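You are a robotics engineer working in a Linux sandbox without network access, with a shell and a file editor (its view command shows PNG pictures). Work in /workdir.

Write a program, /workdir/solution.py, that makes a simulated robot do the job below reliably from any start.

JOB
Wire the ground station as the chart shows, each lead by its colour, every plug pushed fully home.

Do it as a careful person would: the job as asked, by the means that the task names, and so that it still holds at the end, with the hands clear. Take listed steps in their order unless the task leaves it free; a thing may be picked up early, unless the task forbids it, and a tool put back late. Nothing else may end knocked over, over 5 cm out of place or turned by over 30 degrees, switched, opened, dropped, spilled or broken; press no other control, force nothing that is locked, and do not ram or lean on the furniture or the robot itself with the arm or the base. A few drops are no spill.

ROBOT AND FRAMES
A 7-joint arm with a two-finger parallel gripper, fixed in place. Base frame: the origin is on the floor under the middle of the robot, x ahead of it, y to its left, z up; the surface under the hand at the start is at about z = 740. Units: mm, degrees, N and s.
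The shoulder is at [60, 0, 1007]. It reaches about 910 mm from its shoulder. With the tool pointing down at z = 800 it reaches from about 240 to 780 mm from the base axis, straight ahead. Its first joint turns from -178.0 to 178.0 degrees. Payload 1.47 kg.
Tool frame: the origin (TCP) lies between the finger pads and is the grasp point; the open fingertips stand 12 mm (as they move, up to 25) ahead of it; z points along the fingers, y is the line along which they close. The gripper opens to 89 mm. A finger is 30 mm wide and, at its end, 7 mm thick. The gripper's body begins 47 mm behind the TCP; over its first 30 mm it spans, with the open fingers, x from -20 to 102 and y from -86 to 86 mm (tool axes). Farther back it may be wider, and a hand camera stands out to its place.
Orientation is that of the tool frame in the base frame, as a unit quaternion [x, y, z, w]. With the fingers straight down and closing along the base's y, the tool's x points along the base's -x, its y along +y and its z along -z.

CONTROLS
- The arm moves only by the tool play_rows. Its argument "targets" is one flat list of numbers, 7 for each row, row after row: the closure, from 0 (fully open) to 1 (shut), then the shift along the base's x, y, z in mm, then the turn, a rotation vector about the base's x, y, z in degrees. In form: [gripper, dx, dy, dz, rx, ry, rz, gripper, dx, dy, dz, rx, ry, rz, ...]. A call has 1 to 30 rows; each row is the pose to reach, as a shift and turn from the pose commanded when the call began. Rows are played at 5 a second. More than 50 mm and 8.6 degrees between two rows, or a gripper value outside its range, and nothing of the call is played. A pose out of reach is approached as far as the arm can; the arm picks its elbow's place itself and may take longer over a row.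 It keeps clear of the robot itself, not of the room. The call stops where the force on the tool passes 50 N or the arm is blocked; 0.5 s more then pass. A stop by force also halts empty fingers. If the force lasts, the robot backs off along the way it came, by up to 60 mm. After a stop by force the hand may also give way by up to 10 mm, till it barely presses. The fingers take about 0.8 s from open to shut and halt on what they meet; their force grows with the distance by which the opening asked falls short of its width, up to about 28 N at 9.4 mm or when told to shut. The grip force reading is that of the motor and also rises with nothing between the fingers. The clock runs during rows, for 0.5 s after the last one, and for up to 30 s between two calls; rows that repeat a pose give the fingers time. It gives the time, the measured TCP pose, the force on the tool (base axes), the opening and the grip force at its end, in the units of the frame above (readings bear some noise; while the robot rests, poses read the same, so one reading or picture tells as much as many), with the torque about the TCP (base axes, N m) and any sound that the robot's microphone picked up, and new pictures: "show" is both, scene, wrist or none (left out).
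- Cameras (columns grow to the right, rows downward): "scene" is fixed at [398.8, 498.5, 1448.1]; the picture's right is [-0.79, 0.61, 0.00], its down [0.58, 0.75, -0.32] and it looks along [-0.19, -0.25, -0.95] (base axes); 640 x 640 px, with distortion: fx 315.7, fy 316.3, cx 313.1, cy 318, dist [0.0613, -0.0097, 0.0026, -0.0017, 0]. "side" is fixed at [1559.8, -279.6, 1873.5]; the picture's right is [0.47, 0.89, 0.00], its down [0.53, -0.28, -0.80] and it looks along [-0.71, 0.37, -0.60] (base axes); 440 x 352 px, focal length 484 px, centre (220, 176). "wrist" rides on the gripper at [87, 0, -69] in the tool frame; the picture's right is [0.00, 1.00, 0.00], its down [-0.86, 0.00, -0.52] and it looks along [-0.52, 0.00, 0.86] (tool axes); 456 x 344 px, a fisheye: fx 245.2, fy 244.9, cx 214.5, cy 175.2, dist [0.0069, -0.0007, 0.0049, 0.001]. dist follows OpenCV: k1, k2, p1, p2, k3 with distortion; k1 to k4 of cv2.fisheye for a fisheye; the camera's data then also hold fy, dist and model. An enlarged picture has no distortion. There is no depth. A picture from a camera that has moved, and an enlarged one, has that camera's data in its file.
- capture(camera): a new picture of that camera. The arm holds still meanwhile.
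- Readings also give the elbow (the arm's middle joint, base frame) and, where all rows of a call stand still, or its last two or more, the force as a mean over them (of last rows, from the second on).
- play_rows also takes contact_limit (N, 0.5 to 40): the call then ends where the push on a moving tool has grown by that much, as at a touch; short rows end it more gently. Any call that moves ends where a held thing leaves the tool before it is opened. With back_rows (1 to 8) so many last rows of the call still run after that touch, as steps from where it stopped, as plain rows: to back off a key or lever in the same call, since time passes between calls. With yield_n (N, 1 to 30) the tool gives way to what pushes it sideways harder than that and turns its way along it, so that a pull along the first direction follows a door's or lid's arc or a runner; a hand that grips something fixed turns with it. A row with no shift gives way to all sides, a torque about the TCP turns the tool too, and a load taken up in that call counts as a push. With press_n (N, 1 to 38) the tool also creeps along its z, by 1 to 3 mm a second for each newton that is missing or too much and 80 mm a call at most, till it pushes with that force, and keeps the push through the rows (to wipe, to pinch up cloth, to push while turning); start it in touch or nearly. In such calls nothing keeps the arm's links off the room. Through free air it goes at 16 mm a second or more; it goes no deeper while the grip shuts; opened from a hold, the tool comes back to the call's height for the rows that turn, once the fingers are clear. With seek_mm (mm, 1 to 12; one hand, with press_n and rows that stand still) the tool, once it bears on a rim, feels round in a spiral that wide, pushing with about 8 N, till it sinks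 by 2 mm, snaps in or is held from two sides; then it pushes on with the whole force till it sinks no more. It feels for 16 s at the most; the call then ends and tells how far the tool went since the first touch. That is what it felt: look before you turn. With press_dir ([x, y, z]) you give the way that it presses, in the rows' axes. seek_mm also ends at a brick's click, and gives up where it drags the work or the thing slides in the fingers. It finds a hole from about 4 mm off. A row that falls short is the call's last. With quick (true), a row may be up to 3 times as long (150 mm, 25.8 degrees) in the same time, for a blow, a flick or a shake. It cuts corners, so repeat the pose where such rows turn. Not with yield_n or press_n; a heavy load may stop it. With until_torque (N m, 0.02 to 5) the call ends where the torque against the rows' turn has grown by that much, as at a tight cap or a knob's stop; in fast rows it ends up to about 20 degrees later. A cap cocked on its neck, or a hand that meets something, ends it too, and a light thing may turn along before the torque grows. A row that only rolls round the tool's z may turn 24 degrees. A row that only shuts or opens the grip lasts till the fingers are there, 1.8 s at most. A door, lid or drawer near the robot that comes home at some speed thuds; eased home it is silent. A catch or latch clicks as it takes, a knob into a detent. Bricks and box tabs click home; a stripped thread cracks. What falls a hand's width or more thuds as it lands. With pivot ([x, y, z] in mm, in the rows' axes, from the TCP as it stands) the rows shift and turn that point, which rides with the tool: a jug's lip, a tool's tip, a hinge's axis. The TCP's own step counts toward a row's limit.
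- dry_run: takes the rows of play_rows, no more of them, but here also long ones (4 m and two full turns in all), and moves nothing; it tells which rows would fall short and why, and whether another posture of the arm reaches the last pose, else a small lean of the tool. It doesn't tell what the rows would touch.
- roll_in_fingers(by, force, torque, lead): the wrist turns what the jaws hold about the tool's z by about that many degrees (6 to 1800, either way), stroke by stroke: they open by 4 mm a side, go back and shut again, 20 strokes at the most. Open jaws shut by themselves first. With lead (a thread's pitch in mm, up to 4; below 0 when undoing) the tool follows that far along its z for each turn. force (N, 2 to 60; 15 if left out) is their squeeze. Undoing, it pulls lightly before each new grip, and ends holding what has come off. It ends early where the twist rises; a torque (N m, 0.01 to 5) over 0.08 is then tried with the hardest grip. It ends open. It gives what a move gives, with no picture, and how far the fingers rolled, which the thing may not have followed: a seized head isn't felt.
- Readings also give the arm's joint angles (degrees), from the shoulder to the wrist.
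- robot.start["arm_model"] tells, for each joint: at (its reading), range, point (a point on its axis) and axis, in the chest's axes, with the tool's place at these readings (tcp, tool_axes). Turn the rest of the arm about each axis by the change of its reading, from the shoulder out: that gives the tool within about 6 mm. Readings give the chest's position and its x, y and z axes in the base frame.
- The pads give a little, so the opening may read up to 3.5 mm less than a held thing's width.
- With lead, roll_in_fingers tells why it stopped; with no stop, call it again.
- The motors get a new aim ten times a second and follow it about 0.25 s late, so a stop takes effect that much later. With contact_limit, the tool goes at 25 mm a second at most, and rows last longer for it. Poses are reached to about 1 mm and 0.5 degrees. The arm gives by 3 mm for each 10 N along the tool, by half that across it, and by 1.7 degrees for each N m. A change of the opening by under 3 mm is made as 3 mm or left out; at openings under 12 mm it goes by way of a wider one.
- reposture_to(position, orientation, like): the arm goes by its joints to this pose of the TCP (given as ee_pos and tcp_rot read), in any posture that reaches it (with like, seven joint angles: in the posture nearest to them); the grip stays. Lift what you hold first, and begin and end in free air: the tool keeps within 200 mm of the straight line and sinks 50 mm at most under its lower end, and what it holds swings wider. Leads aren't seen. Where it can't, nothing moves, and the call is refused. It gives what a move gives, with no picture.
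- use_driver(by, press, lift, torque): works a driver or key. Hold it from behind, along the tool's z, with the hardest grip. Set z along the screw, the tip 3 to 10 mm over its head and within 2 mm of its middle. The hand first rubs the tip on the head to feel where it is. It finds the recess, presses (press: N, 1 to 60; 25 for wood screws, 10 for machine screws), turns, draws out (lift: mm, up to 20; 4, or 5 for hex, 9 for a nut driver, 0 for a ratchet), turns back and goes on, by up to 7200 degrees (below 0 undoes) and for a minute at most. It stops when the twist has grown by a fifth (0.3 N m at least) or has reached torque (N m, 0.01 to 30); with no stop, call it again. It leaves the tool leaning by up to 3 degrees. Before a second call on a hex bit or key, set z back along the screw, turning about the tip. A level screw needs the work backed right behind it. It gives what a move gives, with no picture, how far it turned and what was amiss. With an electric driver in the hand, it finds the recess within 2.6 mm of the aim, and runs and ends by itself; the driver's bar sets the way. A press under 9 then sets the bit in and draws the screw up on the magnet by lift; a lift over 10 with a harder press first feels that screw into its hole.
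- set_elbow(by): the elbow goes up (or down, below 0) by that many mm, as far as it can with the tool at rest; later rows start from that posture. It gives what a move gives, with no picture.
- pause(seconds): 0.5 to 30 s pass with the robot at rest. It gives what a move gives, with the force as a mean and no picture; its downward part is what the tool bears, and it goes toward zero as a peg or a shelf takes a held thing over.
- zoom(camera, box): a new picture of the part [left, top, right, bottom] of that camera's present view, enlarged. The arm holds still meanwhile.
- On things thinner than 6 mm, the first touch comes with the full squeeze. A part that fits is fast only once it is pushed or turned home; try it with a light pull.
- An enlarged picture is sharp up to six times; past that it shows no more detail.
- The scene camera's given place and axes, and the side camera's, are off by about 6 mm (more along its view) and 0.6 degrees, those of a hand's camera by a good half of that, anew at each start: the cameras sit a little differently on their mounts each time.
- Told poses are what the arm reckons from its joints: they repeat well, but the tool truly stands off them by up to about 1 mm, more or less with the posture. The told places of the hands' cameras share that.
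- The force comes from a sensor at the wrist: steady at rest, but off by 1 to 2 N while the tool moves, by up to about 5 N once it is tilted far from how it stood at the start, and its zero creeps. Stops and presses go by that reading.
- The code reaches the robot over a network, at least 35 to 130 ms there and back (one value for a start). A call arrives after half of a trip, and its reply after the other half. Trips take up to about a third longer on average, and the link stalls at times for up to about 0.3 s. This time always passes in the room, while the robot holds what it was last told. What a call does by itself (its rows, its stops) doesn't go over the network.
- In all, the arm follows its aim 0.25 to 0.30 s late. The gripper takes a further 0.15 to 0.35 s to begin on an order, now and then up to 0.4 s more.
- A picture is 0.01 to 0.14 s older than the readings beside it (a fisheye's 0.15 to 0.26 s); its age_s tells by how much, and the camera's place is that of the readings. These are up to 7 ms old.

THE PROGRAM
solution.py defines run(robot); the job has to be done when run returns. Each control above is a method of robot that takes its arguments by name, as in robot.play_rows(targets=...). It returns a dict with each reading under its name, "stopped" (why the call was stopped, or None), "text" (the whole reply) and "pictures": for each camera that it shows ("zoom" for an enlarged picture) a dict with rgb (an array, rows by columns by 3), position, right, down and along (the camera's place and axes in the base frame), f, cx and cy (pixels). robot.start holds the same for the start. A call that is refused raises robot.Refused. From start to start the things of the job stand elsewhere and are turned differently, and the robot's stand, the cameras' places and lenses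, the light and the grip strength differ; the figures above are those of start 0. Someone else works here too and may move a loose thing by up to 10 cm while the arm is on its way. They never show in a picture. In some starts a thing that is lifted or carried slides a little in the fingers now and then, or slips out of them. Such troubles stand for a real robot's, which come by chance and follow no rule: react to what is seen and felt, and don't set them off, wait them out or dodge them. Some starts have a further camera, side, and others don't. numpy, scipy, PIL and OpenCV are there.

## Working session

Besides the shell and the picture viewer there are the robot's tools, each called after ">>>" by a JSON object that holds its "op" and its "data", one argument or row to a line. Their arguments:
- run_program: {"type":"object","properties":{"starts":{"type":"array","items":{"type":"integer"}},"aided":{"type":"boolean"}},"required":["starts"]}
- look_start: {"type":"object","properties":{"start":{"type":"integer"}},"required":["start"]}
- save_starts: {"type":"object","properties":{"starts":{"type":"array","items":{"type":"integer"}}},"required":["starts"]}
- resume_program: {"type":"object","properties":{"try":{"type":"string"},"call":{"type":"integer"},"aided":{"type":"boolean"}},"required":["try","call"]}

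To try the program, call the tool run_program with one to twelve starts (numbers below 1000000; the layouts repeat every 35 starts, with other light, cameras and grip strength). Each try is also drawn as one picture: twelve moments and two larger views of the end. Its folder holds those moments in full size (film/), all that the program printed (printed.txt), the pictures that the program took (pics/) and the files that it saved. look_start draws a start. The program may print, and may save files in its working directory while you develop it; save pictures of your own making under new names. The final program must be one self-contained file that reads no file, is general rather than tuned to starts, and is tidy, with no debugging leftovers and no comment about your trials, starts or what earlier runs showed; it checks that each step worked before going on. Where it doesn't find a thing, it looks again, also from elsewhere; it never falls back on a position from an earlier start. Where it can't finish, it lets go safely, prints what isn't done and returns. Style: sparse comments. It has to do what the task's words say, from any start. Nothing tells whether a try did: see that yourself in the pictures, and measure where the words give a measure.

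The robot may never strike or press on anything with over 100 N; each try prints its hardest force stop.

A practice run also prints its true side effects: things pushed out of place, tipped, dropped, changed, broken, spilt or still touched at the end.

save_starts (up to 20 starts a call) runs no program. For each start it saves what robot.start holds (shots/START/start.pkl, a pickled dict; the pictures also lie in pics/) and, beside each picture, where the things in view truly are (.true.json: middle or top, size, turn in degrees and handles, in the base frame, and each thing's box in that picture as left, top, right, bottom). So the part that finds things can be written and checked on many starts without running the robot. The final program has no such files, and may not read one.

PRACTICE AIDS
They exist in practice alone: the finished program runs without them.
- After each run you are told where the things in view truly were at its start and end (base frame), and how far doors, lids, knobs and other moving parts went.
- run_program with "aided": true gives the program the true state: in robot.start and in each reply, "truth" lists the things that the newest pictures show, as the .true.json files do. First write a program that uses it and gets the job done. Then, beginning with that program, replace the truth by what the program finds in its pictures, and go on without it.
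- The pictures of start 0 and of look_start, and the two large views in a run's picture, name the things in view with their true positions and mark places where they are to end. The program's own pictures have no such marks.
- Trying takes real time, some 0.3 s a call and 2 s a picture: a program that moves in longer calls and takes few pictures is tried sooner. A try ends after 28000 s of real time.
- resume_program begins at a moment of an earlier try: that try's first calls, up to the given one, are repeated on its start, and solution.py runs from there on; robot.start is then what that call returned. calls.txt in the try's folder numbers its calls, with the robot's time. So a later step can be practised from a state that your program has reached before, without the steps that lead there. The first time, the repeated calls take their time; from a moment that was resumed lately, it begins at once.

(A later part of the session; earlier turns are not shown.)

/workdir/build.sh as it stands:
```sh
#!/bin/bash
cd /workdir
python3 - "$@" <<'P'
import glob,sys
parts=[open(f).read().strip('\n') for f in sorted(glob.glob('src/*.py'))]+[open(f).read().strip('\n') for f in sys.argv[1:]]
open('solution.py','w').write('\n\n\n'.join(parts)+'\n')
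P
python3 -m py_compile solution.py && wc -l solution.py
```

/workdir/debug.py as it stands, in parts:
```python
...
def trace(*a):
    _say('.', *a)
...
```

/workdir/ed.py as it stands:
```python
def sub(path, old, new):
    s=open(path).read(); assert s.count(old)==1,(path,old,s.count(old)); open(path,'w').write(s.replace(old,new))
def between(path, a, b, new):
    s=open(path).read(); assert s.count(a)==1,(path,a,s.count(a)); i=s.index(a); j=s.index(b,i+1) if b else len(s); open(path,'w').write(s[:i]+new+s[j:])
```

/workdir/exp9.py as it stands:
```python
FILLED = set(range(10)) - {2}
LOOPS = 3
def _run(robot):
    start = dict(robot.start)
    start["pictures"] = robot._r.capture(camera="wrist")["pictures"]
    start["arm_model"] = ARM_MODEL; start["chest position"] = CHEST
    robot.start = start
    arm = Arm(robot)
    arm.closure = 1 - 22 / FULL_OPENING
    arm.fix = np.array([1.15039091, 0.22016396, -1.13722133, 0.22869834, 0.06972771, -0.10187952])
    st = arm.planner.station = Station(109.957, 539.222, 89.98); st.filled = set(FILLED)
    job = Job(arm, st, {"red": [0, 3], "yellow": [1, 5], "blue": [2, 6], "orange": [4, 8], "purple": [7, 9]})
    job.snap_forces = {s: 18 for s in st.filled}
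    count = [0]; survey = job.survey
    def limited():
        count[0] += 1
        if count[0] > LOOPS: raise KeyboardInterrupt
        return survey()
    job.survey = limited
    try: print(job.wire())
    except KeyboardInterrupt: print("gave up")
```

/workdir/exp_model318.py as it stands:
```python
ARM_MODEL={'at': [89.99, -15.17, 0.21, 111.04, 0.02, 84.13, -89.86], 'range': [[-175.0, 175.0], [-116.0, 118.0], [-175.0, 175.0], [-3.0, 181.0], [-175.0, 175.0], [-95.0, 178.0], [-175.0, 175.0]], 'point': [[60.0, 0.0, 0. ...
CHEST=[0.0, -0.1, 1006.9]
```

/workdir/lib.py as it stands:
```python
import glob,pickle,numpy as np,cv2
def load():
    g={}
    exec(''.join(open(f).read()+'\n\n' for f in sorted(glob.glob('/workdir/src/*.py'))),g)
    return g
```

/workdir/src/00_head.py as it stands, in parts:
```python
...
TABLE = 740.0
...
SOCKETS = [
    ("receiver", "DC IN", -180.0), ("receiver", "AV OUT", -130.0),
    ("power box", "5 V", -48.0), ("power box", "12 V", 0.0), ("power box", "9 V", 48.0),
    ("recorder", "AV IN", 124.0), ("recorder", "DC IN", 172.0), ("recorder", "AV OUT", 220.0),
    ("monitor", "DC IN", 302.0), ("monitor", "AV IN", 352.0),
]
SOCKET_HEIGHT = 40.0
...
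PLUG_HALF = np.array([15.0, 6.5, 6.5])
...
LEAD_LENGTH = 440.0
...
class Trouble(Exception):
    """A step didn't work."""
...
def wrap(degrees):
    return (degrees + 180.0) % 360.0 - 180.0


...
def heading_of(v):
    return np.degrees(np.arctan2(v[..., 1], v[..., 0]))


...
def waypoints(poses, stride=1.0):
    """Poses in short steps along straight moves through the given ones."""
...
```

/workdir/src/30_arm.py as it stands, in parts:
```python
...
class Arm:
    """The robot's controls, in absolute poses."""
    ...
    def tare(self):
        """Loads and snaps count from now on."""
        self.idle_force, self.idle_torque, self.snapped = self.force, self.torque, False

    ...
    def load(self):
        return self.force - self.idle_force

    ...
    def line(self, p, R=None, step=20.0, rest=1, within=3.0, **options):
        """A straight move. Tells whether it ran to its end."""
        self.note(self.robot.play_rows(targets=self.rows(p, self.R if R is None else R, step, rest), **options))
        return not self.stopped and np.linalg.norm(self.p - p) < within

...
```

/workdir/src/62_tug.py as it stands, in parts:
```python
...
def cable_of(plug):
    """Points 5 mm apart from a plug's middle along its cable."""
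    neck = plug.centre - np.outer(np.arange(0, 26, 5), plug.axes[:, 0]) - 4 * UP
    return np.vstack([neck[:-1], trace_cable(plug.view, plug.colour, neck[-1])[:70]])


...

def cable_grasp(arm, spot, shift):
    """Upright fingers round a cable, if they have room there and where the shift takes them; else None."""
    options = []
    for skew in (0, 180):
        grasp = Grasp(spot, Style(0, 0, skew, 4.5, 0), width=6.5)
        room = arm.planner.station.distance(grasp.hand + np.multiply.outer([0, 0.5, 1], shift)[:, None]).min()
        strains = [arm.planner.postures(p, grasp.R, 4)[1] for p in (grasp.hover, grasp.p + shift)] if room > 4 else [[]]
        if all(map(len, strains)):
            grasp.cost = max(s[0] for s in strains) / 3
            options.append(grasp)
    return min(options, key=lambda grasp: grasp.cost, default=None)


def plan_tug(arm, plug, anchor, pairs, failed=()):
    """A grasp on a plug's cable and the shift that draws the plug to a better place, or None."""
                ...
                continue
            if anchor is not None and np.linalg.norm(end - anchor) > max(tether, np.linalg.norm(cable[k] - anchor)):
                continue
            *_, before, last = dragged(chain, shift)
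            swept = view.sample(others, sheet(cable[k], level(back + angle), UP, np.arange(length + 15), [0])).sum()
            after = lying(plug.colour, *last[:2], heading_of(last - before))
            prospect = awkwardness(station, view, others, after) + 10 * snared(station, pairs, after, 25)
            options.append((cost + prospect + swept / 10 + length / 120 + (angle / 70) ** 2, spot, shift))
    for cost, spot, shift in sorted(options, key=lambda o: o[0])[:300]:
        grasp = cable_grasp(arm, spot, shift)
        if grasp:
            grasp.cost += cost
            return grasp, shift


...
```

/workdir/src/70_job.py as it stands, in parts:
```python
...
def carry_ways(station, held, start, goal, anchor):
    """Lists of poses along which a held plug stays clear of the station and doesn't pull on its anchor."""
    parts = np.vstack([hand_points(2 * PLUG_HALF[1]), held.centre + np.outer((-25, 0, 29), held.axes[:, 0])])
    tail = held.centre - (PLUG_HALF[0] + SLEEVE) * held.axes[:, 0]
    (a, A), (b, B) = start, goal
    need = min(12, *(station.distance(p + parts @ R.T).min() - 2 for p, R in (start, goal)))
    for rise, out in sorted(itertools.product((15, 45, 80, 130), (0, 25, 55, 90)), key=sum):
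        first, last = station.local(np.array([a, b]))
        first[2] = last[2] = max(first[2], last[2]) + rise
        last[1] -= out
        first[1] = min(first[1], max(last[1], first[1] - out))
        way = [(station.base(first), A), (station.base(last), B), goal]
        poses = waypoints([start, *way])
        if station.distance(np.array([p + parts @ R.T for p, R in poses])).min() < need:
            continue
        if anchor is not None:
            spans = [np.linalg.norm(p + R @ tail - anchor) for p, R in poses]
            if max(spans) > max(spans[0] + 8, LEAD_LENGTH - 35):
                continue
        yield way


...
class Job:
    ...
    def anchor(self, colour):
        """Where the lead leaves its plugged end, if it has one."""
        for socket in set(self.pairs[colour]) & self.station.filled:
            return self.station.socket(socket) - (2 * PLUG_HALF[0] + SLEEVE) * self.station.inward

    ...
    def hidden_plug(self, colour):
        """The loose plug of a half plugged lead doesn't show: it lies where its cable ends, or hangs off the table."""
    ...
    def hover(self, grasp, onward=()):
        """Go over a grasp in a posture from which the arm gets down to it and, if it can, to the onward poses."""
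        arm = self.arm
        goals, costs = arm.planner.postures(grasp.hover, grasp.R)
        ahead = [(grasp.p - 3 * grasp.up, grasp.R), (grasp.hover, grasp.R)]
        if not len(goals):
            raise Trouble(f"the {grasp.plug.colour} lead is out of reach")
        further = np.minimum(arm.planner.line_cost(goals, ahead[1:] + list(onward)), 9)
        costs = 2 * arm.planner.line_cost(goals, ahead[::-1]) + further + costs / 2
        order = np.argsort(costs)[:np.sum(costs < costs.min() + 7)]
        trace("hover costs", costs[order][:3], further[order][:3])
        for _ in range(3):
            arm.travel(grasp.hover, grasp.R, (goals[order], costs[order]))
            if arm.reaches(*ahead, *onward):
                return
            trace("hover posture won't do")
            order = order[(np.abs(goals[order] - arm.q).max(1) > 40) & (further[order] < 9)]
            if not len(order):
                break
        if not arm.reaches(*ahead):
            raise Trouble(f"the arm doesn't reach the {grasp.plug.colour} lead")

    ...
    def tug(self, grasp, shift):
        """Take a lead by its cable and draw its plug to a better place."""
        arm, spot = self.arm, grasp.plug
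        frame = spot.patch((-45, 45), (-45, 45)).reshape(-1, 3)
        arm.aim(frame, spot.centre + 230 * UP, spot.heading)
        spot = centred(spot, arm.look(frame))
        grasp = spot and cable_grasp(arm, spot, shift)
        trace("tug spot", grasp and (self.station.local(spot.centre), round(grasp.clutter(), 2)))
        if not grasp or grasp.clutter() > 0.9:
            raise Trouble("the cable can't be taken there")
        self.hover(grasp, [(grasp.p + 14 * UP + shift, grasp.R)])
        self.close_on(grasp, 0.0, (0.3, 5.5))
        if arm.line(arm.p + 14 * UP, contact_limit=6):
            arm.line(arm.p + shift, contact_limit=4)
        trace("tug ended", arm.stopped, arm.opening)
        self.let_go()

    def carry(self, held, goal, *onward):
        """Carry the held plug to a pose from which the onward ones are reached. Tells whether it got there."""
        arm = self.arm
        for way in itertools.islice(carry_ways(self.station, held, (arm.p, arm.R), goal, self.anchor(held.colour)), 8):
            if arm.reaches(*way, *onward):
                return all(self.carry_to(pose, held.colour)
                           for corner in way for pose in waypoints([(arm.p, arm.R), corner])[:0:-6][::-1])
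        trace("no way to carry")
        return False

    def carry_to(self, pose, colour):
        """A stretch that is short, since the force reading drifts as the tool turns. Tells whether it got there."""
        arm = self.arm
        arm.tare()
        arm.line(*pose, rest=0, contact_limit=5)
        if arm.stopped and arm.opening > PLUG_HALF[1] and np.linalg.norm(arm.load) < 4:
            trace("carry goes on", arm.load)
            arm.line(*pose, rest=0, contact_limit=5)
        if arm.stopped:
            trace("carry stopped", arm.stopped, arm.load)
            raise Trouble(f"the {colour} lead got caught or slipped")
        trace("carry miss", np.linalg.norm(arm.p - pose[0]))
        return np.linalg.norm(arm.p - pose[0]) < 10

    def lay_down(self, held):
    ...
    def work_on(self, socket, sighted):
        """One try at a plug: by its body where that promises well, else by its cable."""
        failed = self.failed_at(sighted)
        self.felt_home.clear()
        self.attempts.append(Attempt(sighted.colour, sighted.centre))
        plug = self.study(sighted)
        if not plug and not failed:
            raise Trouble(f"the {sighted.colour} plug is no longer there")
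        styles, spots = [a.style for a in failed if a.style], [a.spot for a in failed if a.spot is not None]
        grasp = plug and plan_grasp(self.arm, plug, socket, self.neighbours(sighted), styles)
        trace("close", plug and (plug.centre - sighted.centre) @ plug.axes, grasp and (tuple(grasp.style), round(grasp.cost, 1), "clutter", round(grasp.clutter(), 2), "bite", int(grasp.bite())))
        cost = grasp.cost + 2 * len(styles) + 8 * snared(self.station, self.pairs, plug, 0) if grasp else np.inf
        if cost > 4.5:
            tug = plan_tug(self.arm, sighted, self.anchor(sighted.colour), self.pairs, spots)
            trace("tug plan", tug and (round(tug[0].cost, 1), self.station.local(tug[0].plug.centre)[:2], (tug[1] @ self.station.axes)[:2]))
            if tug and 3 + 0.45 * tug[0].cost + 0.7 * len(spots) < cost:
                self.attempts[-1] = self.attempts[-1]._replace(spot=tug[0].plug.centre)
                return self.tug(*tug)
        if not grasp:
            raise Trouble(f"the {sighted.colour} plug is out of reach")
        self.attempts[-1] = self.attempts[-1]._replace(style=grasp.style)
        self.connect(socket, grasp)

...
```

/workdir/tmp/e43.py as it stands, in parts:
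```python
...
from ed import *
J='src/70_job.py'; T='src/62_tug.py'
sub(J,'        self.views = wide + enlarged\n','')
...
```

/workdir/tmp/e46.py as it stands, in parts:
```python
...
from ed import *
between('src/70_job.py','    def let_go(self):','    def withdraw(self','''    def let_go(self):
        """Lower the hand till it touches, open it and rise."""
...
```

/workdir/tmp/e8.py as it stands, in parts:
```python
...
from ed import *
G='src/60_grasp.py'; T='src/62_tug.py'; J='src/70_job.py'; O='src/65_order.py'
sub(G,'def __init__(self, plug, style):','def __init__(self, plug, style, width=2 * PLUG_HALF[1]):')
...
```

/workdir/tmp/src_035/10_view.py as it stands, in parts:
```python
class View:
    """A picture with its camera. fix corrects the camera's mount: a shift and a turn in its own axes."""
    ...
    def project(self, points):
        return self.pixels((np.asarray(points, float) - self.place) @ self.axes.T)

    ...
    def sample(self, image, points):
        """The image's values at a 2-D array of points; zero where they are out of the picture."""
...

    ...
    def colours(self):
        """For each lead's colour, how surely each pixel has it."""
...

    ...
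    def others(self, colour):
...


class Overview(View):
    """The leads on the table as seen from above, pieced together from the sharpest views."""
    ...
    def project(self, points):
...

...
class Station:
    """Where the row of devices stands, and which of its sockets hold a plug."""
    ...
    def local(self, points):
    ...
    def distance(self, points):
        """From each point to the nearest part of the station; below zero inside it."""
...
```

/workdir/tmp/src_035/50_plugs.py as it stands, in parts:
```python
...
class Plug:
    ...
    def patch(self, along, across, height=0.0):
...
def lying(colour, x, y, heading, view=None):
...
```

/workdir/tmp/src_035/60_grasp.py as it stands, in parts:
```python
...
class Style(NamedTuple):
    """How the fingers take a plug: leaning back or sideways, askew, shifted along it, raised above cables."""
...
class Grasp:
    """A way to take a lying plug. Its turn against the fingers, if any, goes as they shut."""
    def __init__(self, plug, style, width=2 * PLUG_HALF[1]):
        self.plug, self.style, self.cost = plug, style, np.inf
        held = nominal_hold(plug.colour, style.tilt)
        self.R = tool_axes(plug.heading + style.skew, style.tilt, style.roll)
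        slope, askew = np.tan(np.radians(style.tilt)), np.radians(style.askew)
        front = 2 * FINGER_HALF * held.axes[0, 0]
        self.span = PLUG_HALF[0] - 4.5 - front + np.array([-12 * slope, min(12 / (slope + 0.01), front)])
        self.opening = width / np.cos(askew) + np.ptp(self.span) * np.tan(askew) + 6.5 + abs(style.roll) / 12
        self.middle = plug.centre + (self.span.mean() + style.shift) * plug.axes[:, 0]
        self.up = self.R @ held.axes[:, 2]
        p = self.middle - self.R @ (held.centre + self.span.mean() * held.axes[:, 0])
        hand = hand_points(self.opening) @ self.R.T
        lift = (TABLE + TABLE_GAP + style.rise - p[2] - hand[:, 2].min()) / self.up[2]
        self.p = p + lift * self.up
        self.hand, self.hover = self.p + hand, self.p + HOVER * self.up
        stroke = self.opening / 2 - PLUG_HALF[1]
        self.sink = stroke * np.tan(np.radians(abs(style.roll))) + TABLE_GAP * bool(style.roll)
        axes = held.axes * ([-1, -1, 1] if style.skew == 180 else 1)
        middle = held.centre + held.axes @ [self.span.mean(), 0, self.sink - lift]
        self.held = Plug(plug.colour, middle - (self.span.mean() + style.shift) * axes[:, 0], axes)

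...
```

>>> {"op": "resume_program", "data": {
  "try": "055_start318",
  "call": 567
}}

```text
start 318: the program ran to its end; ended at 998 s after 83 calls; force stops 0; side effects: none; picture: runs/058_start318/film.png
truly, at the start (base frame, mm): red lead middle [167.0, 333.0, 743.0]; red plug middle [-75.0, 332.0, 746.0], turned 91.0 degrees; red plug middle [410.0, 335.0, 746.0], turned -90.0 degrees; yellow lead middle [342.0, 512.0, 743.0]; yellow plug middle [98.0, 500.0, 746.0], turned 98.0 degrees; yellow plug middle [587.0, 524.0, 746.0], turned -87.0 degrees; blue lead middle [73.0, 510.0, 744.0]; blue plug middle [-166.0, 545.0, 746.0], turned 82.0 degrees; blue plug middle [310.0, 462.0, 746.0], turned -95.0 degrees; orange lead middle [243.0, 434.0, 743.0]; orange plug middle [1.0, 429.0, 746.0], turned 91.0 degrees; orange plug middle [486.0, 438.0, 746.0], turned -89.0 degrees; purple lead middle [99.0, 461.0, 743.0]; purple plug middle [-143.0, 430.0, 746.0], turned 100.0 degrees; purple plug middle [334.0, 521.0, 746.0], turned -69.0 degrees
truly, at the end (base frame, mm): red lead middle [20.0, 402.0, 757.0]; red plug middle [-69.0, 524.0, 779.0], turned 2.0 degrees; red plug middle [110.0, 525.0, 780.0], turned 0.0 degrees; yellow lead middle [140.0, 462.0, 763.0]; yellow plug middle [-20.0, 527.0, 780.0], turned 0.0 degrees; yellow plug middle [234.0, 527.0, 780.0], turned 0.0 degrees; blue lead middle [87.0, 487.0, 773.0]; blue plug middle [-55.0, 524.0, 799.0], turned 89.0 degrees; blue plug middle [281.0, 525.0, 780.0], turned -1.0 degrees; orange lead middle [291.0, 413.0, 757.0]; orange plug middle [158.0, 525.0, 779.0], turned 0.0 degrees; orange plug middle [412.0, 525.0, 780.0], turned 0.0 degrees; purple lead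 middle [319.0, 476.0, 765.0]; purple plug middle [330.0, 527.0, 780.0], turned -1.0 degrees; purple plug middle [462.0, 527.0, 780.0], turned -1.0 degrees
gave up
```

```bash
cd /workdir && grep "^\." runs/058_start318/trace.txt | cut -c1-150 | head -14; cat > tmp/t60.py <<'E'
import sys; sys.path.insert(0,'/workdir')
import lib,pickle,numpy as np,cv2
g=lib.load(); g['trace']=lambda *a:None; g['keep']=lambda *a,**k:None
globals().update({k:v for k,v in g.items() if not k.startswith('__')})
np.set_printoptions(precision=1,suppress=True,linewidth=200)
L=pickle.load(open(sys.argv[1]+'/log.pkl','rb'))
print([(t,k['n']) for t,k in L][:30])
E
python3 tmp/t60.py runs/058_start318; sed -n 1,57p src/10_view.py; grep -n -A14 "def look" src/30_arm.py
```

```text
. missing plugs 0 9
. hidden plug blue [-146.   -15.1    3. ] -10
. survey #16 [0, 1, 3, 4, 5, 6, 7, 8, 9] 1
. option blue 2 [-156.  -17.] -81 30.7 None
. === next blue 2
. TROUBLE the blue plug is no longer there
. missing plugs 0 9
. hidden plug blue [-146.3  -13.4    3. ] -10
. survey #44 [0, 1, 3, 4, 5, 6, 7, 8, 9] 1
. option blue 2 [-156.  -15.] -80 31.4 None
. === next blue 2
. close None None
. tug plan None
. TROUBLE the blue plug is out of reach
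[('pic', 4), ('pic', 5), ('pic', 6), ('pic', 9), ('pic', 10), ('pic', 11), ('pic', 14), ('pic', 15), ('pic', 16), ('survey', 16), ('pic', 19), ('pic', 22), ('pic', 25), ('pic', 43), ('pic', 44), ('survey', 44), ('pic', 47), ('pic', 50), ('pic', 53), ('pic', 71), ('pic', 72), ('survey', 72), ('pic', 75), ('pic', 78), ('pic', 81)]
class View:
    """A picture with its camera. fix corrects the camera's mount: a shift and a turn in its own axes."""

    def __init__(self, picture, fix=np.zeros(6)):
        self.picture, self.rgb = picture, picture["rgb"]
        u, _, v = np.linalg.svd(np.array([picture[k] for k in ("right", "down", "along")], float))
        self.place = np.array(picture["position"], float) + fix[:3] @ u @ v
        self.axes = Rot.from_rotvec(fix[3:], degrees=True).as_matrix() @ u @ v
        self.focal = np.array([picture["f"], picture.get("fy", picture["f"])])
        self.centre = np.array([picture["cx"], picture["cy"]])
        self.model, self.dist = picture.get("model"), picture.get("dist")

    def project(self, points):
        return self.pixels((np.asarray(points, float) - self.place) @ self.axes.T)

    def pixels(self, seen):
        k = self.dist
        if self.model == "fisheye":
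            r = np.maximum(np.hypot(seen[..., 0], seen[..., 1]), 1e-9)
            a = np.arctan2(r, seen[..., 2])
            xy = seen[..., :2] * (a * np.polyval([*k[3::-1], 1], a * a) / r)[..., None]
        else:
            xy = np.clip(seen[..., :2] / np.maximum(seen[..., 2:], 1e-3), -1.8, 1.8)
            if self.model:
                x, y = xy[..., 0], xy[..., 1]
                r2 = x * x + y * y
                gain = np.polyval([k[4], k[1], k[0], 1], r2)
                xy = np.stack([x * gain + 2 * k[2] * x * y + k[3] * (r2 + 2 * x * x),
                               y * gain + k[2] * (r2 + 2 * y * y) + 2 * k[3] * x * y], -1)
        return xy * self.focal + self.centre

    def sample(self, image, points):
        """The image's values at a 2-D array of points; zero where they are out of the picture."""
        uv = self.project(points).astype(np.float32)
        return cv2.remap(image, uv[..., 0], uv[..., 1], cv2.INTER_LINEAR)

    def scale(self, point):
        """Millimetres to a pixel at a point."""
        return 1 / np.linalg.norm(self.project(point + self.axes[0]) - self.project(point))

    @cached_property
    def colours(self):
        """For each lead's colour, how surely each pixel has it."""
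        image = balanced(self.rgb)
        hue, saturation, value = cv2.split(cv2.cvtColor(image, cv2.COLOR_RGB2HSV))
        strength = ramp(saturation * value / (value + 0.05), 0.22, 0.46)
        off = np.array([np.abs(wrap(hue - h)) for h in HUES.values()])
        return {name: strength * (off.argmin(0) == k) * (off[k] < 32) for k, name in enumerate(HUES)}

    @cached_property
    def coloured(self):
        return sum(self.colours.values())

    def others(self, colour):
        return self.coloured - self.colours[colour]


277:    def look(self, points=None):
278-        """A picture from the hand's camera, enlarged round the points if there are any."""
279-        if points is None:
280-            return View(self.robot.capture(camera="wrist")["pictures"]["wrist"], self.fix)
281-        uv, size = self.pixels(points, self.p, self.R), np.array(self.lens.rgb.shape[1::-1])
282-        half = np.maximum((uv.max(0) - uv.min(0)) / 2, 38)
283-        middle = np.clip((uv.max(0) + uv.min(0)) / 2, 38, size - 38)
284-        box = [*np.maximum(middle - half, 0), *np.minimum(middle + half, size)]
285-        return View(self.robot.zoom(camera="wrist", box=[int(x) for x in box])["pictures"]["zoom"], self.fix)
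286-
287-
```

```bash
cd /workdir && cat > tmp/t60.py <<'E'
import sys; sys.path.insert(0,'/workdir')
import lib,pickle,numpy as np,cv2
g=lib.load(); g['trace']=lambda *a:None; g['keep']=lambda *a,**k:None
globals().update({k:v for k,v in g.items() if not k.startswith('__')})
np.set_printoptions(precision=1,suppress=True,linewidth=200)
PAIRS={"red": [0, 3], "yellow": [1, 5], "blue": [2, 6], "orange": [4, 8], "purple": [7, 9]}
def setup(run, ns):
    L=pickle.load(open(run+'/log.pkl','rb'))
    pics={k['n']:k for t,k in L if t=='pic'}
    k=pics[ns[0]]; st=Station(*k['station'][:3]); st.filled=set(k['station'][3])
    views=[View(pics[n]['pic'],pics[n]['fix']) for n in ns]
    start=pickle.load(open('shots/318/start.pkl','rb'))
    class R:
        pass
    r=R(); r.start=start; r.Refused=Exception
    arm=Arm(r); arm.planner.station=st
    job=Job(arm,st,PAIRS); job.overview=Overview(st,views)
    return arm,st,job
def draw(ov,name,lines=()):
    cols={"red":(0,0,255),"orange":(0,140,255),"yellow":(0,230,230),"blue":(255,120,0),"purple":(200,0,160)}
    im=sum(ov.colours[c][...,None]*np.array(v) for c,v in cols.items()).clip(0,255).astype(np.uint8)
    im=cv2.resize(im,None,fx=2,fy=2)
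    for l in lines:
        for p in ov.project(l)*2: cv2.circle(im,tuple(map(int,p)),1,(255,255,255),-1)
    cv2.imwrite(name,im[::-1][100:760,400:1700])
if __name__=='__main__':
    arm,st,job=setup('runs/058_start318',[4,9,5,6,10,11])
    plug=next(job.hidden_plug('blue')); print(st.local(plug.centre),plug.heading-st.facing)
    cable=cable_of(plug); others=plug.view.others('blue'); anchor=job.anchor('blue')
    for k in range(9,len(cable)-4,4):
        back = heading_of(cable[k + 3] - cable[k - 3])
        spot = lying(plug.colour, *cable[k][:2], back + 180, plug.view)
        crowd = plug.view.sample(others, spot.patch(np.arange(-18, 19), np.arange(-15, 16), -4)).sum() / 100
        gr=Grasp(spot, Style(0, 0, 0, 4.5, 0), width=6.5); g2=Grasp(spot, Style(0, 0, 180, 4.5, 0), width=6.5)
        print(k,st.local(cable[k])[:2],round(wrap(back-st.facing)),'crowd %.2f'%crowd,'room %.1f %.1f'%(st.distance(gr.hand).min(),st.distance(g2.hand).min()),'anchor %.0f tether %.0f'%(np.linalg.norm(cable[k]-anchor),LEAD_LENGTH-20-5*k))
    print(plan_tug(arm,plug,anchor,PAIRS))
    draw(job.overview,'tmp/ov.png',[cable])
E
python3 tmp/t60.py
```

```text
[-155.8  -16.6    6.5] -81.41063507361629
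9 [-175.2  -38.5] -121 crowd 1.21 room -5.9 -5.9 anchor 349 tether 375
13 [-155.3  -40. ] -91 crowd 0.00 room -6.6 -6.6 anchor 329 tether 355
17 [-135.3  -40. ] -93 crowd 1.23 room -6.8 -6.8 anchor 310 tether 335
21 [-115.4  -41.8] -95 crowd 1.26 room -6.0 -6.0 anchor 290 tether 315
25 [-95.5 -43.4] -94 crowd 0.00 room -0.8 -0.8 anchor 270 tether 295
29 [-75.5 -44.9] -94 crowd 0.00 room -9.7 -9.7 anchor 250 tether 275
33 [-55.6 -46.3] -94 crowd 0.00 room -11.0 -11.0 anchor 231 tether 255
37 [-35.7 -48. ] -95 crowd 0.00 room -9.9 -9.9 anchor 211 tether 235
41 [-15.8 -49.9] -95 crowd 0.00 room -8.1 -8.1 anchor 192 tether 215
45 [  4.2 -51.4] -94 crowd 1.37 room -6.5 -6.5 anchor 172 tether 195
49 [ 24.1 -52.9] -94 crowd 1.37 room -5.0 -5.0 anchor 153 tether 175
53 [ 44.  -54.1] -94 crowd 0.00 room -3.8 -3.8 anchor 134 tether 155
57 [ 63.9 -56.3] -98 crowd 0.86 room -1.7 -1.7 anchor 115 tether 135
61 [ 83.6 -59.7] -99 crowd 2.84 room 4.3 4.3 anchor 98 tether 115
65 [103.4 -62. ] -92 crowd 3.47 room 4.7 4.7 anchor 81 tether 95
69 [123.4 -60.8] -79 crowd 3.40 room -1.0 -1.0 anchor 65 tether 75
None
```

View /workdir/tmp/ov.png

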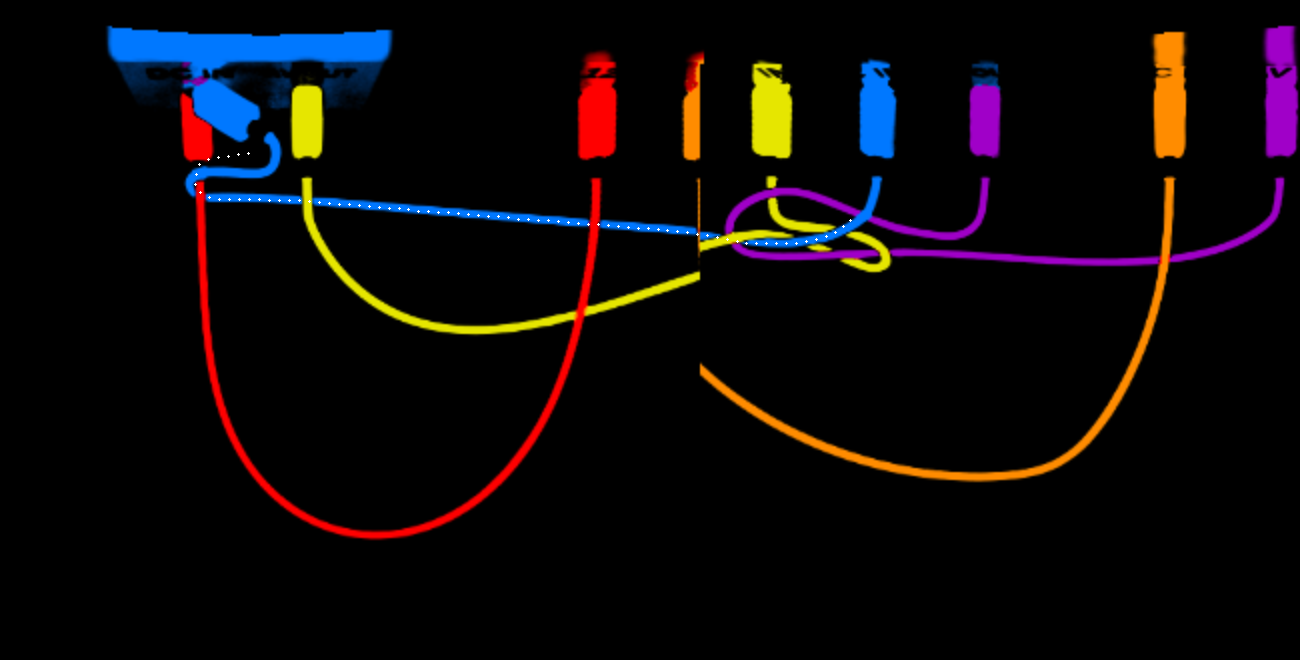

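```bash
cd /workdir && cat > tmp/t61.py <<'E'
import glob,re,numpy as np
X=[-180,-130,-48,0,48,124,172,220,302,352]
P={"red": [0, 3], "yellow": [1, 5], "blue": [2, 6], "orange": [4, 8], "purple": [7, 9]}
rows=[]
for f in sorted(glob.glob('runs/*/trace.txt')):
    if int(f[5:8])<22: continue
    t=open(f).read().split('. survey')[1:]
    for k,b in enumerate(t):
        m=re.search(r'=== next (\w+) (\d)',b)
        if not m: continue
        filled=eval(re.search(r'\[.*?\]',b).group(0)); c,s=m.group(1),int(m.group(2))
        o=re.search(r'option %s %d \[\s*(-?\d+)\.\s+(-?\d+)\.'%(c,s),b)
        if not o: continue
        x,y=int(o.group(1)),int(o.group(2))
        other=[a for a in P[c] if a!=s][0]
        if other not in filled: continue
        legs=[X[l] for l in filled if l not in P[c] and min(x,X[s])<X[l]<max(x,X[s]) and (X[l]-X[s])*(X[s]-X[other])>0]
        if not legs: continue
        w=max(abs(l-X[other])+abs(l-X[s]) for l in legs)
        out='tug' if 'tug spot' in b else 'STOP' if 'carry stopped' in b else 'in' if '. origin' in b else 'laid' if 'lay down' in b else 'other'
        rows.append((w,f[5:17],c,s,x,y,out))
for r in sorted(rows):
    if r[0]>370: print(*r,end=' | ')
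print(len(rows))
E
python3 tmp/t61.py; sed -i 's/^LOOPS = 3/LOOPS = 1/' exp9.py;  ./build.sh debug.py exp_model318.py exp9.py; sed -n 530,545p runs/055_start318/calls.txt | awk '{printf "%s:%s ", $1,$4}'
```

```text
384 022_start29/ blue 2 -239 -89 in | 384 022_start52/ blue 2 -176 -136 in | 384 022_start66/ blue 2 -174 -179 in | 384 029_start6/t blue 2 -231 -117 in | 384 029_start66/ blue 2 -178 -179 in | 384 032_start42/ blue 2 -233 -49 in | 384 035_start145 blue 2 -156 -160 in | 384 039_start171 blue 2 -172 -181 in | 384 056_start318 blue 2 -146 -47 tug | 384 058_start318 blue 2 -156 -17 other | 384 058_start318 blue 2 -156 -16 other | 384 058_start318 blue 2 -156 -15 other | 428 022_start50/ red 3 172 -110 laid | 428 022_start52/ red 3 213 -199 in | 428 022_start66/ red 3 188 -105 in | 428 022_start69/ red 3 187 -218 in | 428 029_start11/ red 3 201 -210 in | 428 029_start69/ red 3 187 -219 in | 428 032_start11/ red 3 201 -210 in | 428 032_start35/ red 3 162 -47 in | 428 032_start35/ red 3 187 -49 other | 428 032_start35/ red 3 187 -48 tug | 428 032_start38/ red 3 203 -200 in | 428 032_start42/ red 3 167 -122 other | 428 032_start42/ red 3 167 -122 tug | 428 032_start69/ red 3 187 -219 in | 428 035_start106 red 3 147 -179 in | 428 035_start131 red 3 176 -197 in | 428 035_start150 red 3 208 -207 in | 428 039_start131 red 3 200 -197 in | 428 039_start168 red 3 199 -220 in | 428 039_start174 red 3 191 -219 in | 428 041_start210 red 3 188 -48 in | 428 041_start210 red 3 188 -48 other | 428 056_start318 red 3 204 -199 in | 446 022_start50/ yellow 5 276 -83 in | 446 022_start68/ yellow 5 274 -87 in | 446 029_start11/ orange 4 -102 -117 tug | 446 032_start42/ orange 4 -77 -132 tug | 446 035_start145 yellow 5 297 -130 in | 446 035_start150 yellow 5 275 -125 in | 446 039_start155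 yellow 5 278 -80 in | 476 022_start29/ purple 7 -56 -62 in | 476 022_start50/ purple 7 -61 -121 in | 476 022_start69/ purple 7 -57 -45 in | 476 029_start6/t purple 7 -61 -68 in | 476 029_start69/ purple 7 -58 -45 in | 476 032_start43/ purple 7 -3 -121 in | 476 032_start69/ purple 7 -57 -40 in | 476 035_start113 purple 7 -45 -106 tug | 476 035_start113 purple 7 14 -97 in | 476 035_start142 purple 7 -54 -116 in | 476 035_start145 purple 7 -52 -43 in | 476 039_start155 purple 7 -58 -120 in | 476 039_start165 purple 7 -46 -54 in | 476 039_start174 purple 7 -55 -46 in | 480 022_start69/ blue 6 348 -19 other | 480 022_start69/ blue 6 348 -19 tug | 480 029_start69/ blue 6 350 -23 other | 480 029_start69/ blue 6 351 -23 tug | 480 032_start43/ blue 6 317 -60 tug | 480 032_start69/ blue 6 346 -19 tug | 480 035_start113 blue 6 348 -59 in | 480 039_start174 blue 6 352 -22 tug | 484 029_start11/ blue 2 -223 -135 in | 484 029_start16/ blue 2 -216 -179 in | 484 029_start22/ blue 2 -225 -63 in | 484 032_start38/ blue 2 -240 -88 in | 484 032_start38/ blue 2 -240 -12 laid | 484 035_start131 blue 2 -216 -87 in | 484 035_start142 blue 2 -230 -87 in | 484 035_start150 blue 2 -221 -112 in | 484 039_start131 blue 2 -224 -85 in | 484 039_start168 blue 2 -226 -143 in | 484 041_start210 blue 2 -233 -151 in | 484 056_start318 blue 2 -230 -4 other | 484 056_start318 blue 2 -230 -4 tug | 524 022_start29/ red 3 220 -215 tug | 524 022_start50/ red 3 201 -95 in | 524 022_start68/ red 3 214 -190 in | 524 029_start6/t red 3 199 -207 in | 524 029_start66/ red 3 188 -148 in | 524 032_start43/ red 3 210 -203 in | 524 035_start113 red 3 205 -193 in | 524 035_start145 red 3 209 -205 in | 524 039_start155 red 3 197 -108 in | 524 039_start165 red 3 182 -156 tug | 524 039_start171 red 3 189 -140 in | 572 029_start16/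 purple 7 -43 -30 tug | 572 032_start35/ purple 7 -54 -55 tug | 572 032_start35/ purple 7 -54 -54 tug | 572 041_start210 purple 7 -53 -53 tug | 572 041_start237 purple 7 -50 -67 tug | 572 041_start237 purple 7 -50 -67 tug | 580 039_start174 blue 6 353 -22 other | 620 035_start106 red 3 224 -190 tug | 668 022_start68/ purple 7 -69 -135 tug | 668 032_start43/ purple 7 -52 -116 laid | 162
1958 solution.py
530:play_rows 531:play_rows 532:play_rows 533:play_rows 534:reposture_to 535:pause 536:capture 537:zoom 538:zoom 539:reposture_to 540:pause 541:capture 542:zoom 543:zoom 544:reposture_to 545:reposture_to 
```

>>> {"op": "resume_program", "data": {
  "try": "055_start318",
  "call": 533
}}

```text
start 318: the program ran to its end; ended at 881 s after 35 calls; force stops 0; side effects: none; picture: runs/059_start318/film.png
truly, at the start (base frame, mm): red lead middle [167.0, 333.0, 743.0]; red plug middle [-75.0, 332.0, 746.0], turned 91.0 degrees; red plug middle [410.0, 335.0, 746.0], turned -90.0 degrees; yellow lead middle [342.0, 512.0, 743.0]; yellow plug middle [98.0, 500.0, 746.0], turned 98.0 degrees; yellow plug middle [587.0, 524.0, 746.0], turned -87.0 degrees; blue lead middle [73.0, 510.0, 744.0]; blue plug middle [-166.0, 545.0, 746.0], turned 82.0 degrees; blue plug middle [310.0, 462.0, 746.0], turned -95.0 degrees; orange lead middle [243.0, 434.0, 743.0]; orange plug middle [1.0, 429.0, 746.0], turned 91.0 degrees; orange plug middle [486.0, 438.0, 746.0], turned -89.0 degrees; purple lead middle [99.0, 461.0, 743.0]; purple plug middle [-143.0, 430.0, 746.0], turned 100.0 degrees; purple plug middle [334.0, 521.0, 746.0], turned -69.0 degrees
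truly, at the end (base frame, mm): red lead middle [20.0, 402.0, 757.0]; red plug middle [-69.0, 523.0, 779.0], turned 3.0 degrees; red plug middle [110.0, 525.0, 780.0], turned 0.0 degrees; yellow lead middle [141.0, 462.0, 762.0]; yellow plug middle [-20.0, 527.0, 780.0], turned 0.0 degrees; yellow plug middle [234.0, 527.0, 780.0], turned 0.0 degrees; blue lead middle [87.0, 487.0, 773.0]; blue plug middle [-49.0, 523.0, 793.0], turned 66.0 degrees; blue plug middle [281.0, 525.0, 780.0], turned -1.0 degrees; orange lead middle [291.0, 413.0, 757.0]; orange plug middle [158.0, 525.0, 779.0], turned 0.0 degrees; orange plug middle [412.0, 525.0, 780.0], turned 0.0 degrees; purple lead middle [319.0, 476.0, 765.0]; purple plug middle [330.0, 527.0, 780.0], turned -1.0 degrees; purple plug middle [462.0, 527.0, 780.0], turned -1.0 degrees
gave up
```

```bash
cd /workdir && grep -v " pic$" runs/059_start318/trace.txt | cut -c1-165 | tail -34; echo; grep -A42 "option blue 2 \[-240.  -12" runs/032_start38/trace.txt | grep "^\." | cut -c1-130 | head -12; sed -n 176,276p src/30_arm.py
```

```text
   #6 832s rp [-150.8 -186.4  270.7] [143 -38 -29 142 -28  61  40] dq 5   
. survey #10 [0, 1, 3, 4, 5, 6, 7, 8, 9] 1
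. option blue 2 [-240.  -14.] 74 12.1 ((0, -8, 0, 0, 0), 4.8)
. === next blue 2
   #11 838s rp [  40.3 -255.2  199.4] [ 85 -13 -11 133  -3  82 -33] dq 2   
   #12 840s rp [-175.5 -115.1  159.8] [ 65   8  35 121  13  63 -70] dq 0   
. close [-0.5  0.5  0. ] ((0, -8, 0, 0, 0), 4.7, 'clutter', 0.0, 'bite', 230)
. tug plan (7.9, array([ -9.5, -69.4]), array([ 156.7, -124.3]))
. hover costs [1.2 1.8 2.7] [0.1 0.2 0.4]
   #15 844s rp [-418.6 -159.   440.2] [ 46  37  82  98  47  76 -10] dq 0   
   #16 847s rp [-238.3  -27.    92.4] [ 55  41  65 112 -54  54 -18] dq 2   
. refine [-0.7  0.2  0. ] 0.5
   #20 849s rows [-237.5  -24.9   75.3] [0.5, -0.2, 0.4] 18.9 [ 56  42  63 112 -56  52 -18]  
   #21 851s rows [-235.7  -21.1   45.9] [0.5, -0.3, 0.3] 18.9 [ 59  45  59 112 -59  50 -16]  
   #22 854s rows [-234.6  -18.6   26.8] [0.4, -0.2, 1.1] 18.9 [ 61  47  56 111 -61  49 -15] stopped in row 12: touch 
. touch -0.33
   #23 857s rows [-234.6  -18.2   27.7] [0.8, 0.18, 3.08] 13.2 [ 60  47  56 111 -61  49 -15]  
. opening 13.2
   #24 859s rows [-236.3  -24.2   71.2] [0.7, -0.1, -0.3] 13.2 [ 57  42  61 112 -56  52 -18]  
. hold [ 2.2 -0.7 -0.2] [-0.3  0.2 -0.1  0.1] raw [2.  2.6 1.9 1.9]
   #27 862s rows [-236.1  -24.7  110.5] [1.6, -0.6, -2.0] 13.2 [ 54  38  66 112 -51  55 -21]  
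. carry miss 0.55
   #28 863s rows [-222.2  -27.   110.5] [0.3, -0.1, 0.1] 13.2 [ 52  37  66 113 -49  55 -17]  
. carry miss 0.8
   #29 866s rows [-166.5  -38.8  109.2] [-2.1, 1.2, -1.7] 13.2 [ 43  32  66 118 -43  51  -3] stopped in row 5: touch 
. carry goes on [-2.4  1.3 -1.8]
   #30 868s rows [-154.3  -40.7  110.2] [-2.1, 1.0, -2.0] 13.2 [ 42  31  66 119 -41  52   1] stopped in row 2: touch 
. carry stopped stopped in row 2: the force on the tool changed by as much as was asked; the commanded pose now lies on the row's line, as far along as the tool got 
. TROUBLE the blue lead got caught or slipped
   #31 871s rows [-153.3  -40.6   67.6] [0.0, -0.2, 0.5] 13.2 [ 48  35  59 119 -46  48   4] stopped in row 11: touch 
   #32 873s rows [-153.2  -40.7   67.9] [0.35, -0.41, 0.9] 22.1 [ 48  35  59 119 -46  48   4]  
   #33 874s rows [-153.   -41.1   92.2] [0.4, 0.0, 0.3] 22.1 [ 45  32  63 119 -43  50   2]  
   #34 881s rows [-153.5  -41.1  249.8] [0.5, -0.1, 0.4] 22.1 [ 30  20  82 108 -26  68 -10]  
. real 93 s, cpu 4 s, sim 881 s

. option blue 2 [-240.  -12.] 76 2.9 ((10, 0, 180, 12, 0), 4.8)
. === next blue 2
. close [-1.2  0.5  0. ] ((10, 0, 180, 12, 0), 4.9, 'clutter', 0.0, 'bite', 168)
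. tug plan None
. hover costs [1.6 2.1 5.5] [0.2 0.4 1.2]
. refine [1.2 0.1 0. ] 0.5
. touch 0.28
. opening 13.2
. no way to carry
. no way to carry
. no way to carry
. lay down at [-241.4  -95.     6.5]
        return [float(x) for k in range(1, n + rest + 1)
                for x in (self.closure, *(shift * min(k, n) / n), *(spin * min(k, n) / n))]

    def line(self, p, R=None, step=20.0, rest=1, within=3.0, **options):
        """A straight move. Tells whether it ran to its end."""
        self.note(self.robot.play_rows(targets=self.rows(p, self.R if R is None else R, step, rest), **options))
        return not self.stopped and np.linalg.norm(self.p - p) < within

    def nudge(self, shift, R=None):
        """A short step, after which the force is read at rest."""
        self.line(self.p + shift, R, rest=3)

    def relax(self):
        """Take the load off the tool, so that it stands where it is told to."""
        for _ in range(4):
            if np.linalg.norm(self.load) > 3:
                self.nudge(YIELD * self.load)

    def settle(self, p, R=None, **options):
        """A straight move, made good if it ends beside its goal."""
        return self.line(p, R, within=1.0, **options) or not self.stopped and self.line(p, R, **options)

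    def reaches(self, *poses):
        """Whether straight moves would get through these poses. A dry run has to be given the steps between, too."""
        way = [(self.p, self.R), *poses]
        steps = waypoints(way, max(len(waypoints(way)) / (MOST_ROWS - len(poses)), 1))[1:]
        rows = [x for p, R in steps for x in self.rows(p, R, np.inf, 0)[-7:]]
        return (self.planner.line_cost(self.q[None], way)[0] < STUCK
                and "fall short" not in self.robot.dry_run(targets=rows)["text"])

    def grip(self, opening, rest=2):
        self.closure = float(1 - opening / FULL_OPENING)
        self.line(self.p, rest=rest)

    def travel(self, p, R, goals=None):
        """Go through free air to a pose, in a posture of the planner's choice. A way that is left is planned anew."""
        goals, costs = self.planner.postures(p, R) if goals is None else goals
        refusals = 0
        for _ in range(6):
            route = self.planner.route(self.q, goals, costs) if len(goals) and refusals < 3 else []
            if not route:
                break
            *stops, goal = route
            try:
                if all(self.reposture(*self.planner.kin.forward(q)[2:], q) for q in stops):
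                    self.reposture(p, R, goal)
                    return self.note(self.robot.pause(seconds=0.5))
            except self.robot.Refused:
                refusals += 1
                others = np.abs(goals - goal).max(1) > 20
                goals, costs = goals[others], costs[others]
        raise Trouble("no way to the pose")

    def reposture(self, p, R, like):
        """Tells whether the arm took the posture that was asked for."""
        self.note(self.robot.reposture_to(position=[float(x) for x in p], like=like.tolist(),
                                          orientation=Rot.from_matrix(R).as_quat().tolist()))
        if self.stopped or np.linalg.norm(self.p - p) > 8:
            raise Trouble(self.stopped or "the arm fell short of its pose")
        return np.abs(self.q - like).max() < 12

    def pixels(self, points, p, R):
        """Where the hand's camera would see points with the tool at a pose."""
        return self.lens.pixels(((points - p) @ R - self.eye) @ self.eye_axes.T)

    def viewpoints(self, points, eye, heading):
        """Tool poses from which the hand's camera, at eye, sees the points clear of the fingers; the best first."""
        options, ranked = [], []
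        width, station = self.lens.rgb.shape[1], self.planner.station
        for angles in itertools.product(range(0, 360, 15), range(-60, 61, 5), range(-30, 31, 15)):
            R = tool_axes(*angles)
            p = eye - R @ self.eye
            u, v = self.pixels(points, p, R).T
            if u.min() > 12 and u.max() < width - 30 and v.min() > 10 and v.max() < 190:
                off = 0 if heading is None else wrap(angles[0] - heading)
                options.append(((off / 25) ** 2 + (angles[1] / 45) ** 2 + (angles[2] / 25) ** 2, p, R))
        for cost, p, R in sorted(options, key=lambda o: o[0]):
            if len(ranked) == 60:
                break
            hand = p + self.planner.hand @ R.T
            if hand[:, 2].min() > TABLE + 55 and (not station or station.distance(hand).min() > 30):
                goals, costs = self.planner.postures(p, R, 12)
                if len(goals):
                    ranked.append((cost + (costs + np.linalg.norm(goals - self.q, axis=1) / 130).min(), p, R))
        return [pose for _, *pose in sorted(ranked, key=lambda o: o[0])]

    def aim(self, points, eye, heading=None):
        """Bring the hand's camera to eye, or else nearer to where the arm is at ease, looking at the points."""
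        at_ease = 430 * level(heading_of(eye)) + (TABLE + 480) * UP
        for share in (0, 0.15, 0.35):
            for pose in self.viewpoints(points, eye + share * (at_ease - eye), heading)[:6:2]:
                try:
                    return self.travel(*pose)
                except Trouble:
                    continue
        raise Trouble("no place to look from")

    def in_tool_frame(self, view):
        right, down, along = self.eye_axes
        return View(dict(view.picture, position=self.eye, right=right, down=down, along=along), self.fix)
```

```bash
cd /workdir && rm -rf tmp/src_053 && cp -r src tmp/src_053 && python3 - <<'E'
from ed import sub, between
J='src/70_job.py'; T='src/62_tug.py'; G='src/60_grasp.py'
sub(J,'''    """Lists of poses along which a held plug stays clear of the station and doesn't pull on its anchor."""
''','''    """Lists of poses along which a held plug stays clear of the station and doesn't pull on its anchor.

    A cable that may run under a seated plug is first drawn well out from there, or it would hook round that plug.
    """
''')
sub(J,'''    for rise, out in sorted(itertools.product((15, 45, 80, 130), (0, 25, 55, 90)), key=sum):
''','''    (x, y, _), (to, _, _) = station.local(np.array([a + A @ tail, b + B @ tail]))
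    passes = anchor is not None and any(min(x, to) < SOCKETS[s][2] < max(x, to) for s in station.filled)
    for rise, out in sorted(itertools.product((15, 45, 80, 130), (0, 25, 55, 90)),
                            key=lambda way: (passes and y > -40 and y - way[1] > -85, sum(way))):
''')
between(J,'''                return all(self.carry_to(pose, held.colour)''','''        trace("no way to carry")''','''                passed = []
                return all(self.carry_to(pose, held, passed)
                           for corner in way for pose in waypoints([(arm.p, arm.R), corner])[:0:-6][::-1])
''')
sub(J,'''    def carry_to(self, pose, colour):''','''    def carry_to(self, pose, held, passed):''')
sub(J,'''        arm = self.arm
        arm.tare()
        arm.line(*pose, rest=0, contact_limit=5)
''','''        arm = self.arm
        passed.append((arm.p, arm.R))
        arm.tare()
        arm.line(*pose, rest=0, contact_limit=5)
''')
sub(J,'''            raise Trouble(f"the {colour} lead got caught or slipped")
        trace("carry miss", np.linalg.norm(arm.p - pose[0]))
        return np.linalg.norm(arm.p - pose[0]) < 10
''','''            self.back_off(held, passed)
            raise Trouble(f"the {held.colour} lead got caught or slipped")
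        trace("carry miss", np.linalg.norm(arm.p - pose[0]))
        return np.linalg.norm(arm.p - pose[0]) < 10

    def back_off(self, held, passed):
        """Go back through the poses passed till the held plug is over free table."""
        arm = self.arm
        for pose in reversed(passed):
            x, y, _ = arm.p + arm.R @ held.centre
            if self.station.distance(np.array([x, y, TABLE + SOCKET_HEIGHT])) > 35:
                break
            trace("back off", self.station.local(pose[0]))
            arm.line(*pose, contact_limit=8)
''')
sub(G,'stroke = self.opening / 2 - PLUG_HALF[1]','stroke = (self.opening - width) / 2')
between(T,'def cable_grasp(','        room = arm.planner','''def cable_grasp(arm, spot, shift, lean):
    """Fingers round a cable, leaning to a side, if they have room there and where the shift takes them; else None."""
    options = []
    for skew, roll in itertools.product((0, 180), {lean, -lean}):
        grasp = Grasp(spot, Style(0, roll, skew, 4.5, 0), width=6.5)
''')
sub(T,'grasp.cost = max(s[0] for s in strains) / 3','grasp.cost = max(s[0] for s in strains) / 3 + lean / 3')
sub(T,'''    for cost, spot, shift in sorted(options, key=lambda o: o[0])[:300]:
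        grasp = cable_grasp(arm, spot, shift)
''','''    for lean, (cost, spot, shift) in itertools.product((0, 10, 20), sorted(options, key=lambda o: o[0])[:300]):
        grasp = cable_grasp(arm, spot, shift, lean)
''')
sub(J,'grasp = spot and cable_grasp(arm, spot, shift)','grasp = spot and cable_grasp(arm, spot, shift, abs(grasp.style.roll))')
sub(J,'''trace("tug plan", tug and (round(tug[0].cost, 1),''','''trace("tug plan", tug and (round(tug[0].cost, 1), tug[0].style.roll,''')
E
cat > tmp/t62.py <<'E'
import sys,time; sys.path.insert(0,'/workdir/tmp'); sys.path.insert(0,'/workdir')
from t60 import *
arm,st,job=setup('runs/058_start318',[4,9,5,6,10,11])
plug=next(job.hidden_plug('blue')); t=time.time()
r=plan_tug(arm,plug,job.anchor('blue'),PAIRS); print(time.time()-t)
if r: print(r[0].style,r[0].cost,st.local(r[0].plug.centre),r[1]@st.axes,r[0].sink,r[0].opening)
E
python3 tmp/t62.py; sed -n '/def tug/,/self.let_go()/p' src/70_job.py; sed -i 's/^LOOPS = 1/LOOPS = 8/' exp9.py; sed -i 's/    job.survey = limited/    job.survey = limited; job.all_home = lambda: True/' exp9.py;  ./build.sh debug.py exp_model318.py exp9.py
```

```text
0.7744944095611572
Style(tilt=0, roll=10, skew=180, shift=4.5, rise=0) 10.68782015538707 [-95.5 -43.4   6.5] [ 116.2 -162.8    0. ] 1.646532262597705 13.833333333333334
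    def tug(self, grasp, shift):
        """Take a lead by its cable and draw its plug to a better place."""
        arm, spot = self.arm, grasp.plug
        frame = spot.patch((-45, 45), (-45, 45)).reshape(-1, 3)
        arm.aim(frame, spot.centre + 230 * UP, spot.heading)
        spot = centred(spot, arm.look(frame))
        grasp = spot and cable_grasp(arm, spot, shift, abs(grasp.style.roll))
        trace("tug spot", grasp and (self.station.local(spot.centre), round(grasp.clutter(), 2)))
        if not grasp or grasp.clutter() > 0.9:
            raise Trouble("the cable can't be taken there")
        self.hover(grasp, [(grasp.p + 14 * UP + shift, grasp.R)])
        self.close_on(grasp, 0.0, (0.3, 5.5))
        if arm.line(arm.p + 14 * UP, contact_limit=6):
            arm.line(arm.p + shift, contact_limit=4)
        trace("tug ended", arm.stopped, arm.opening)
        self.let_go()
1977 solution.py
```

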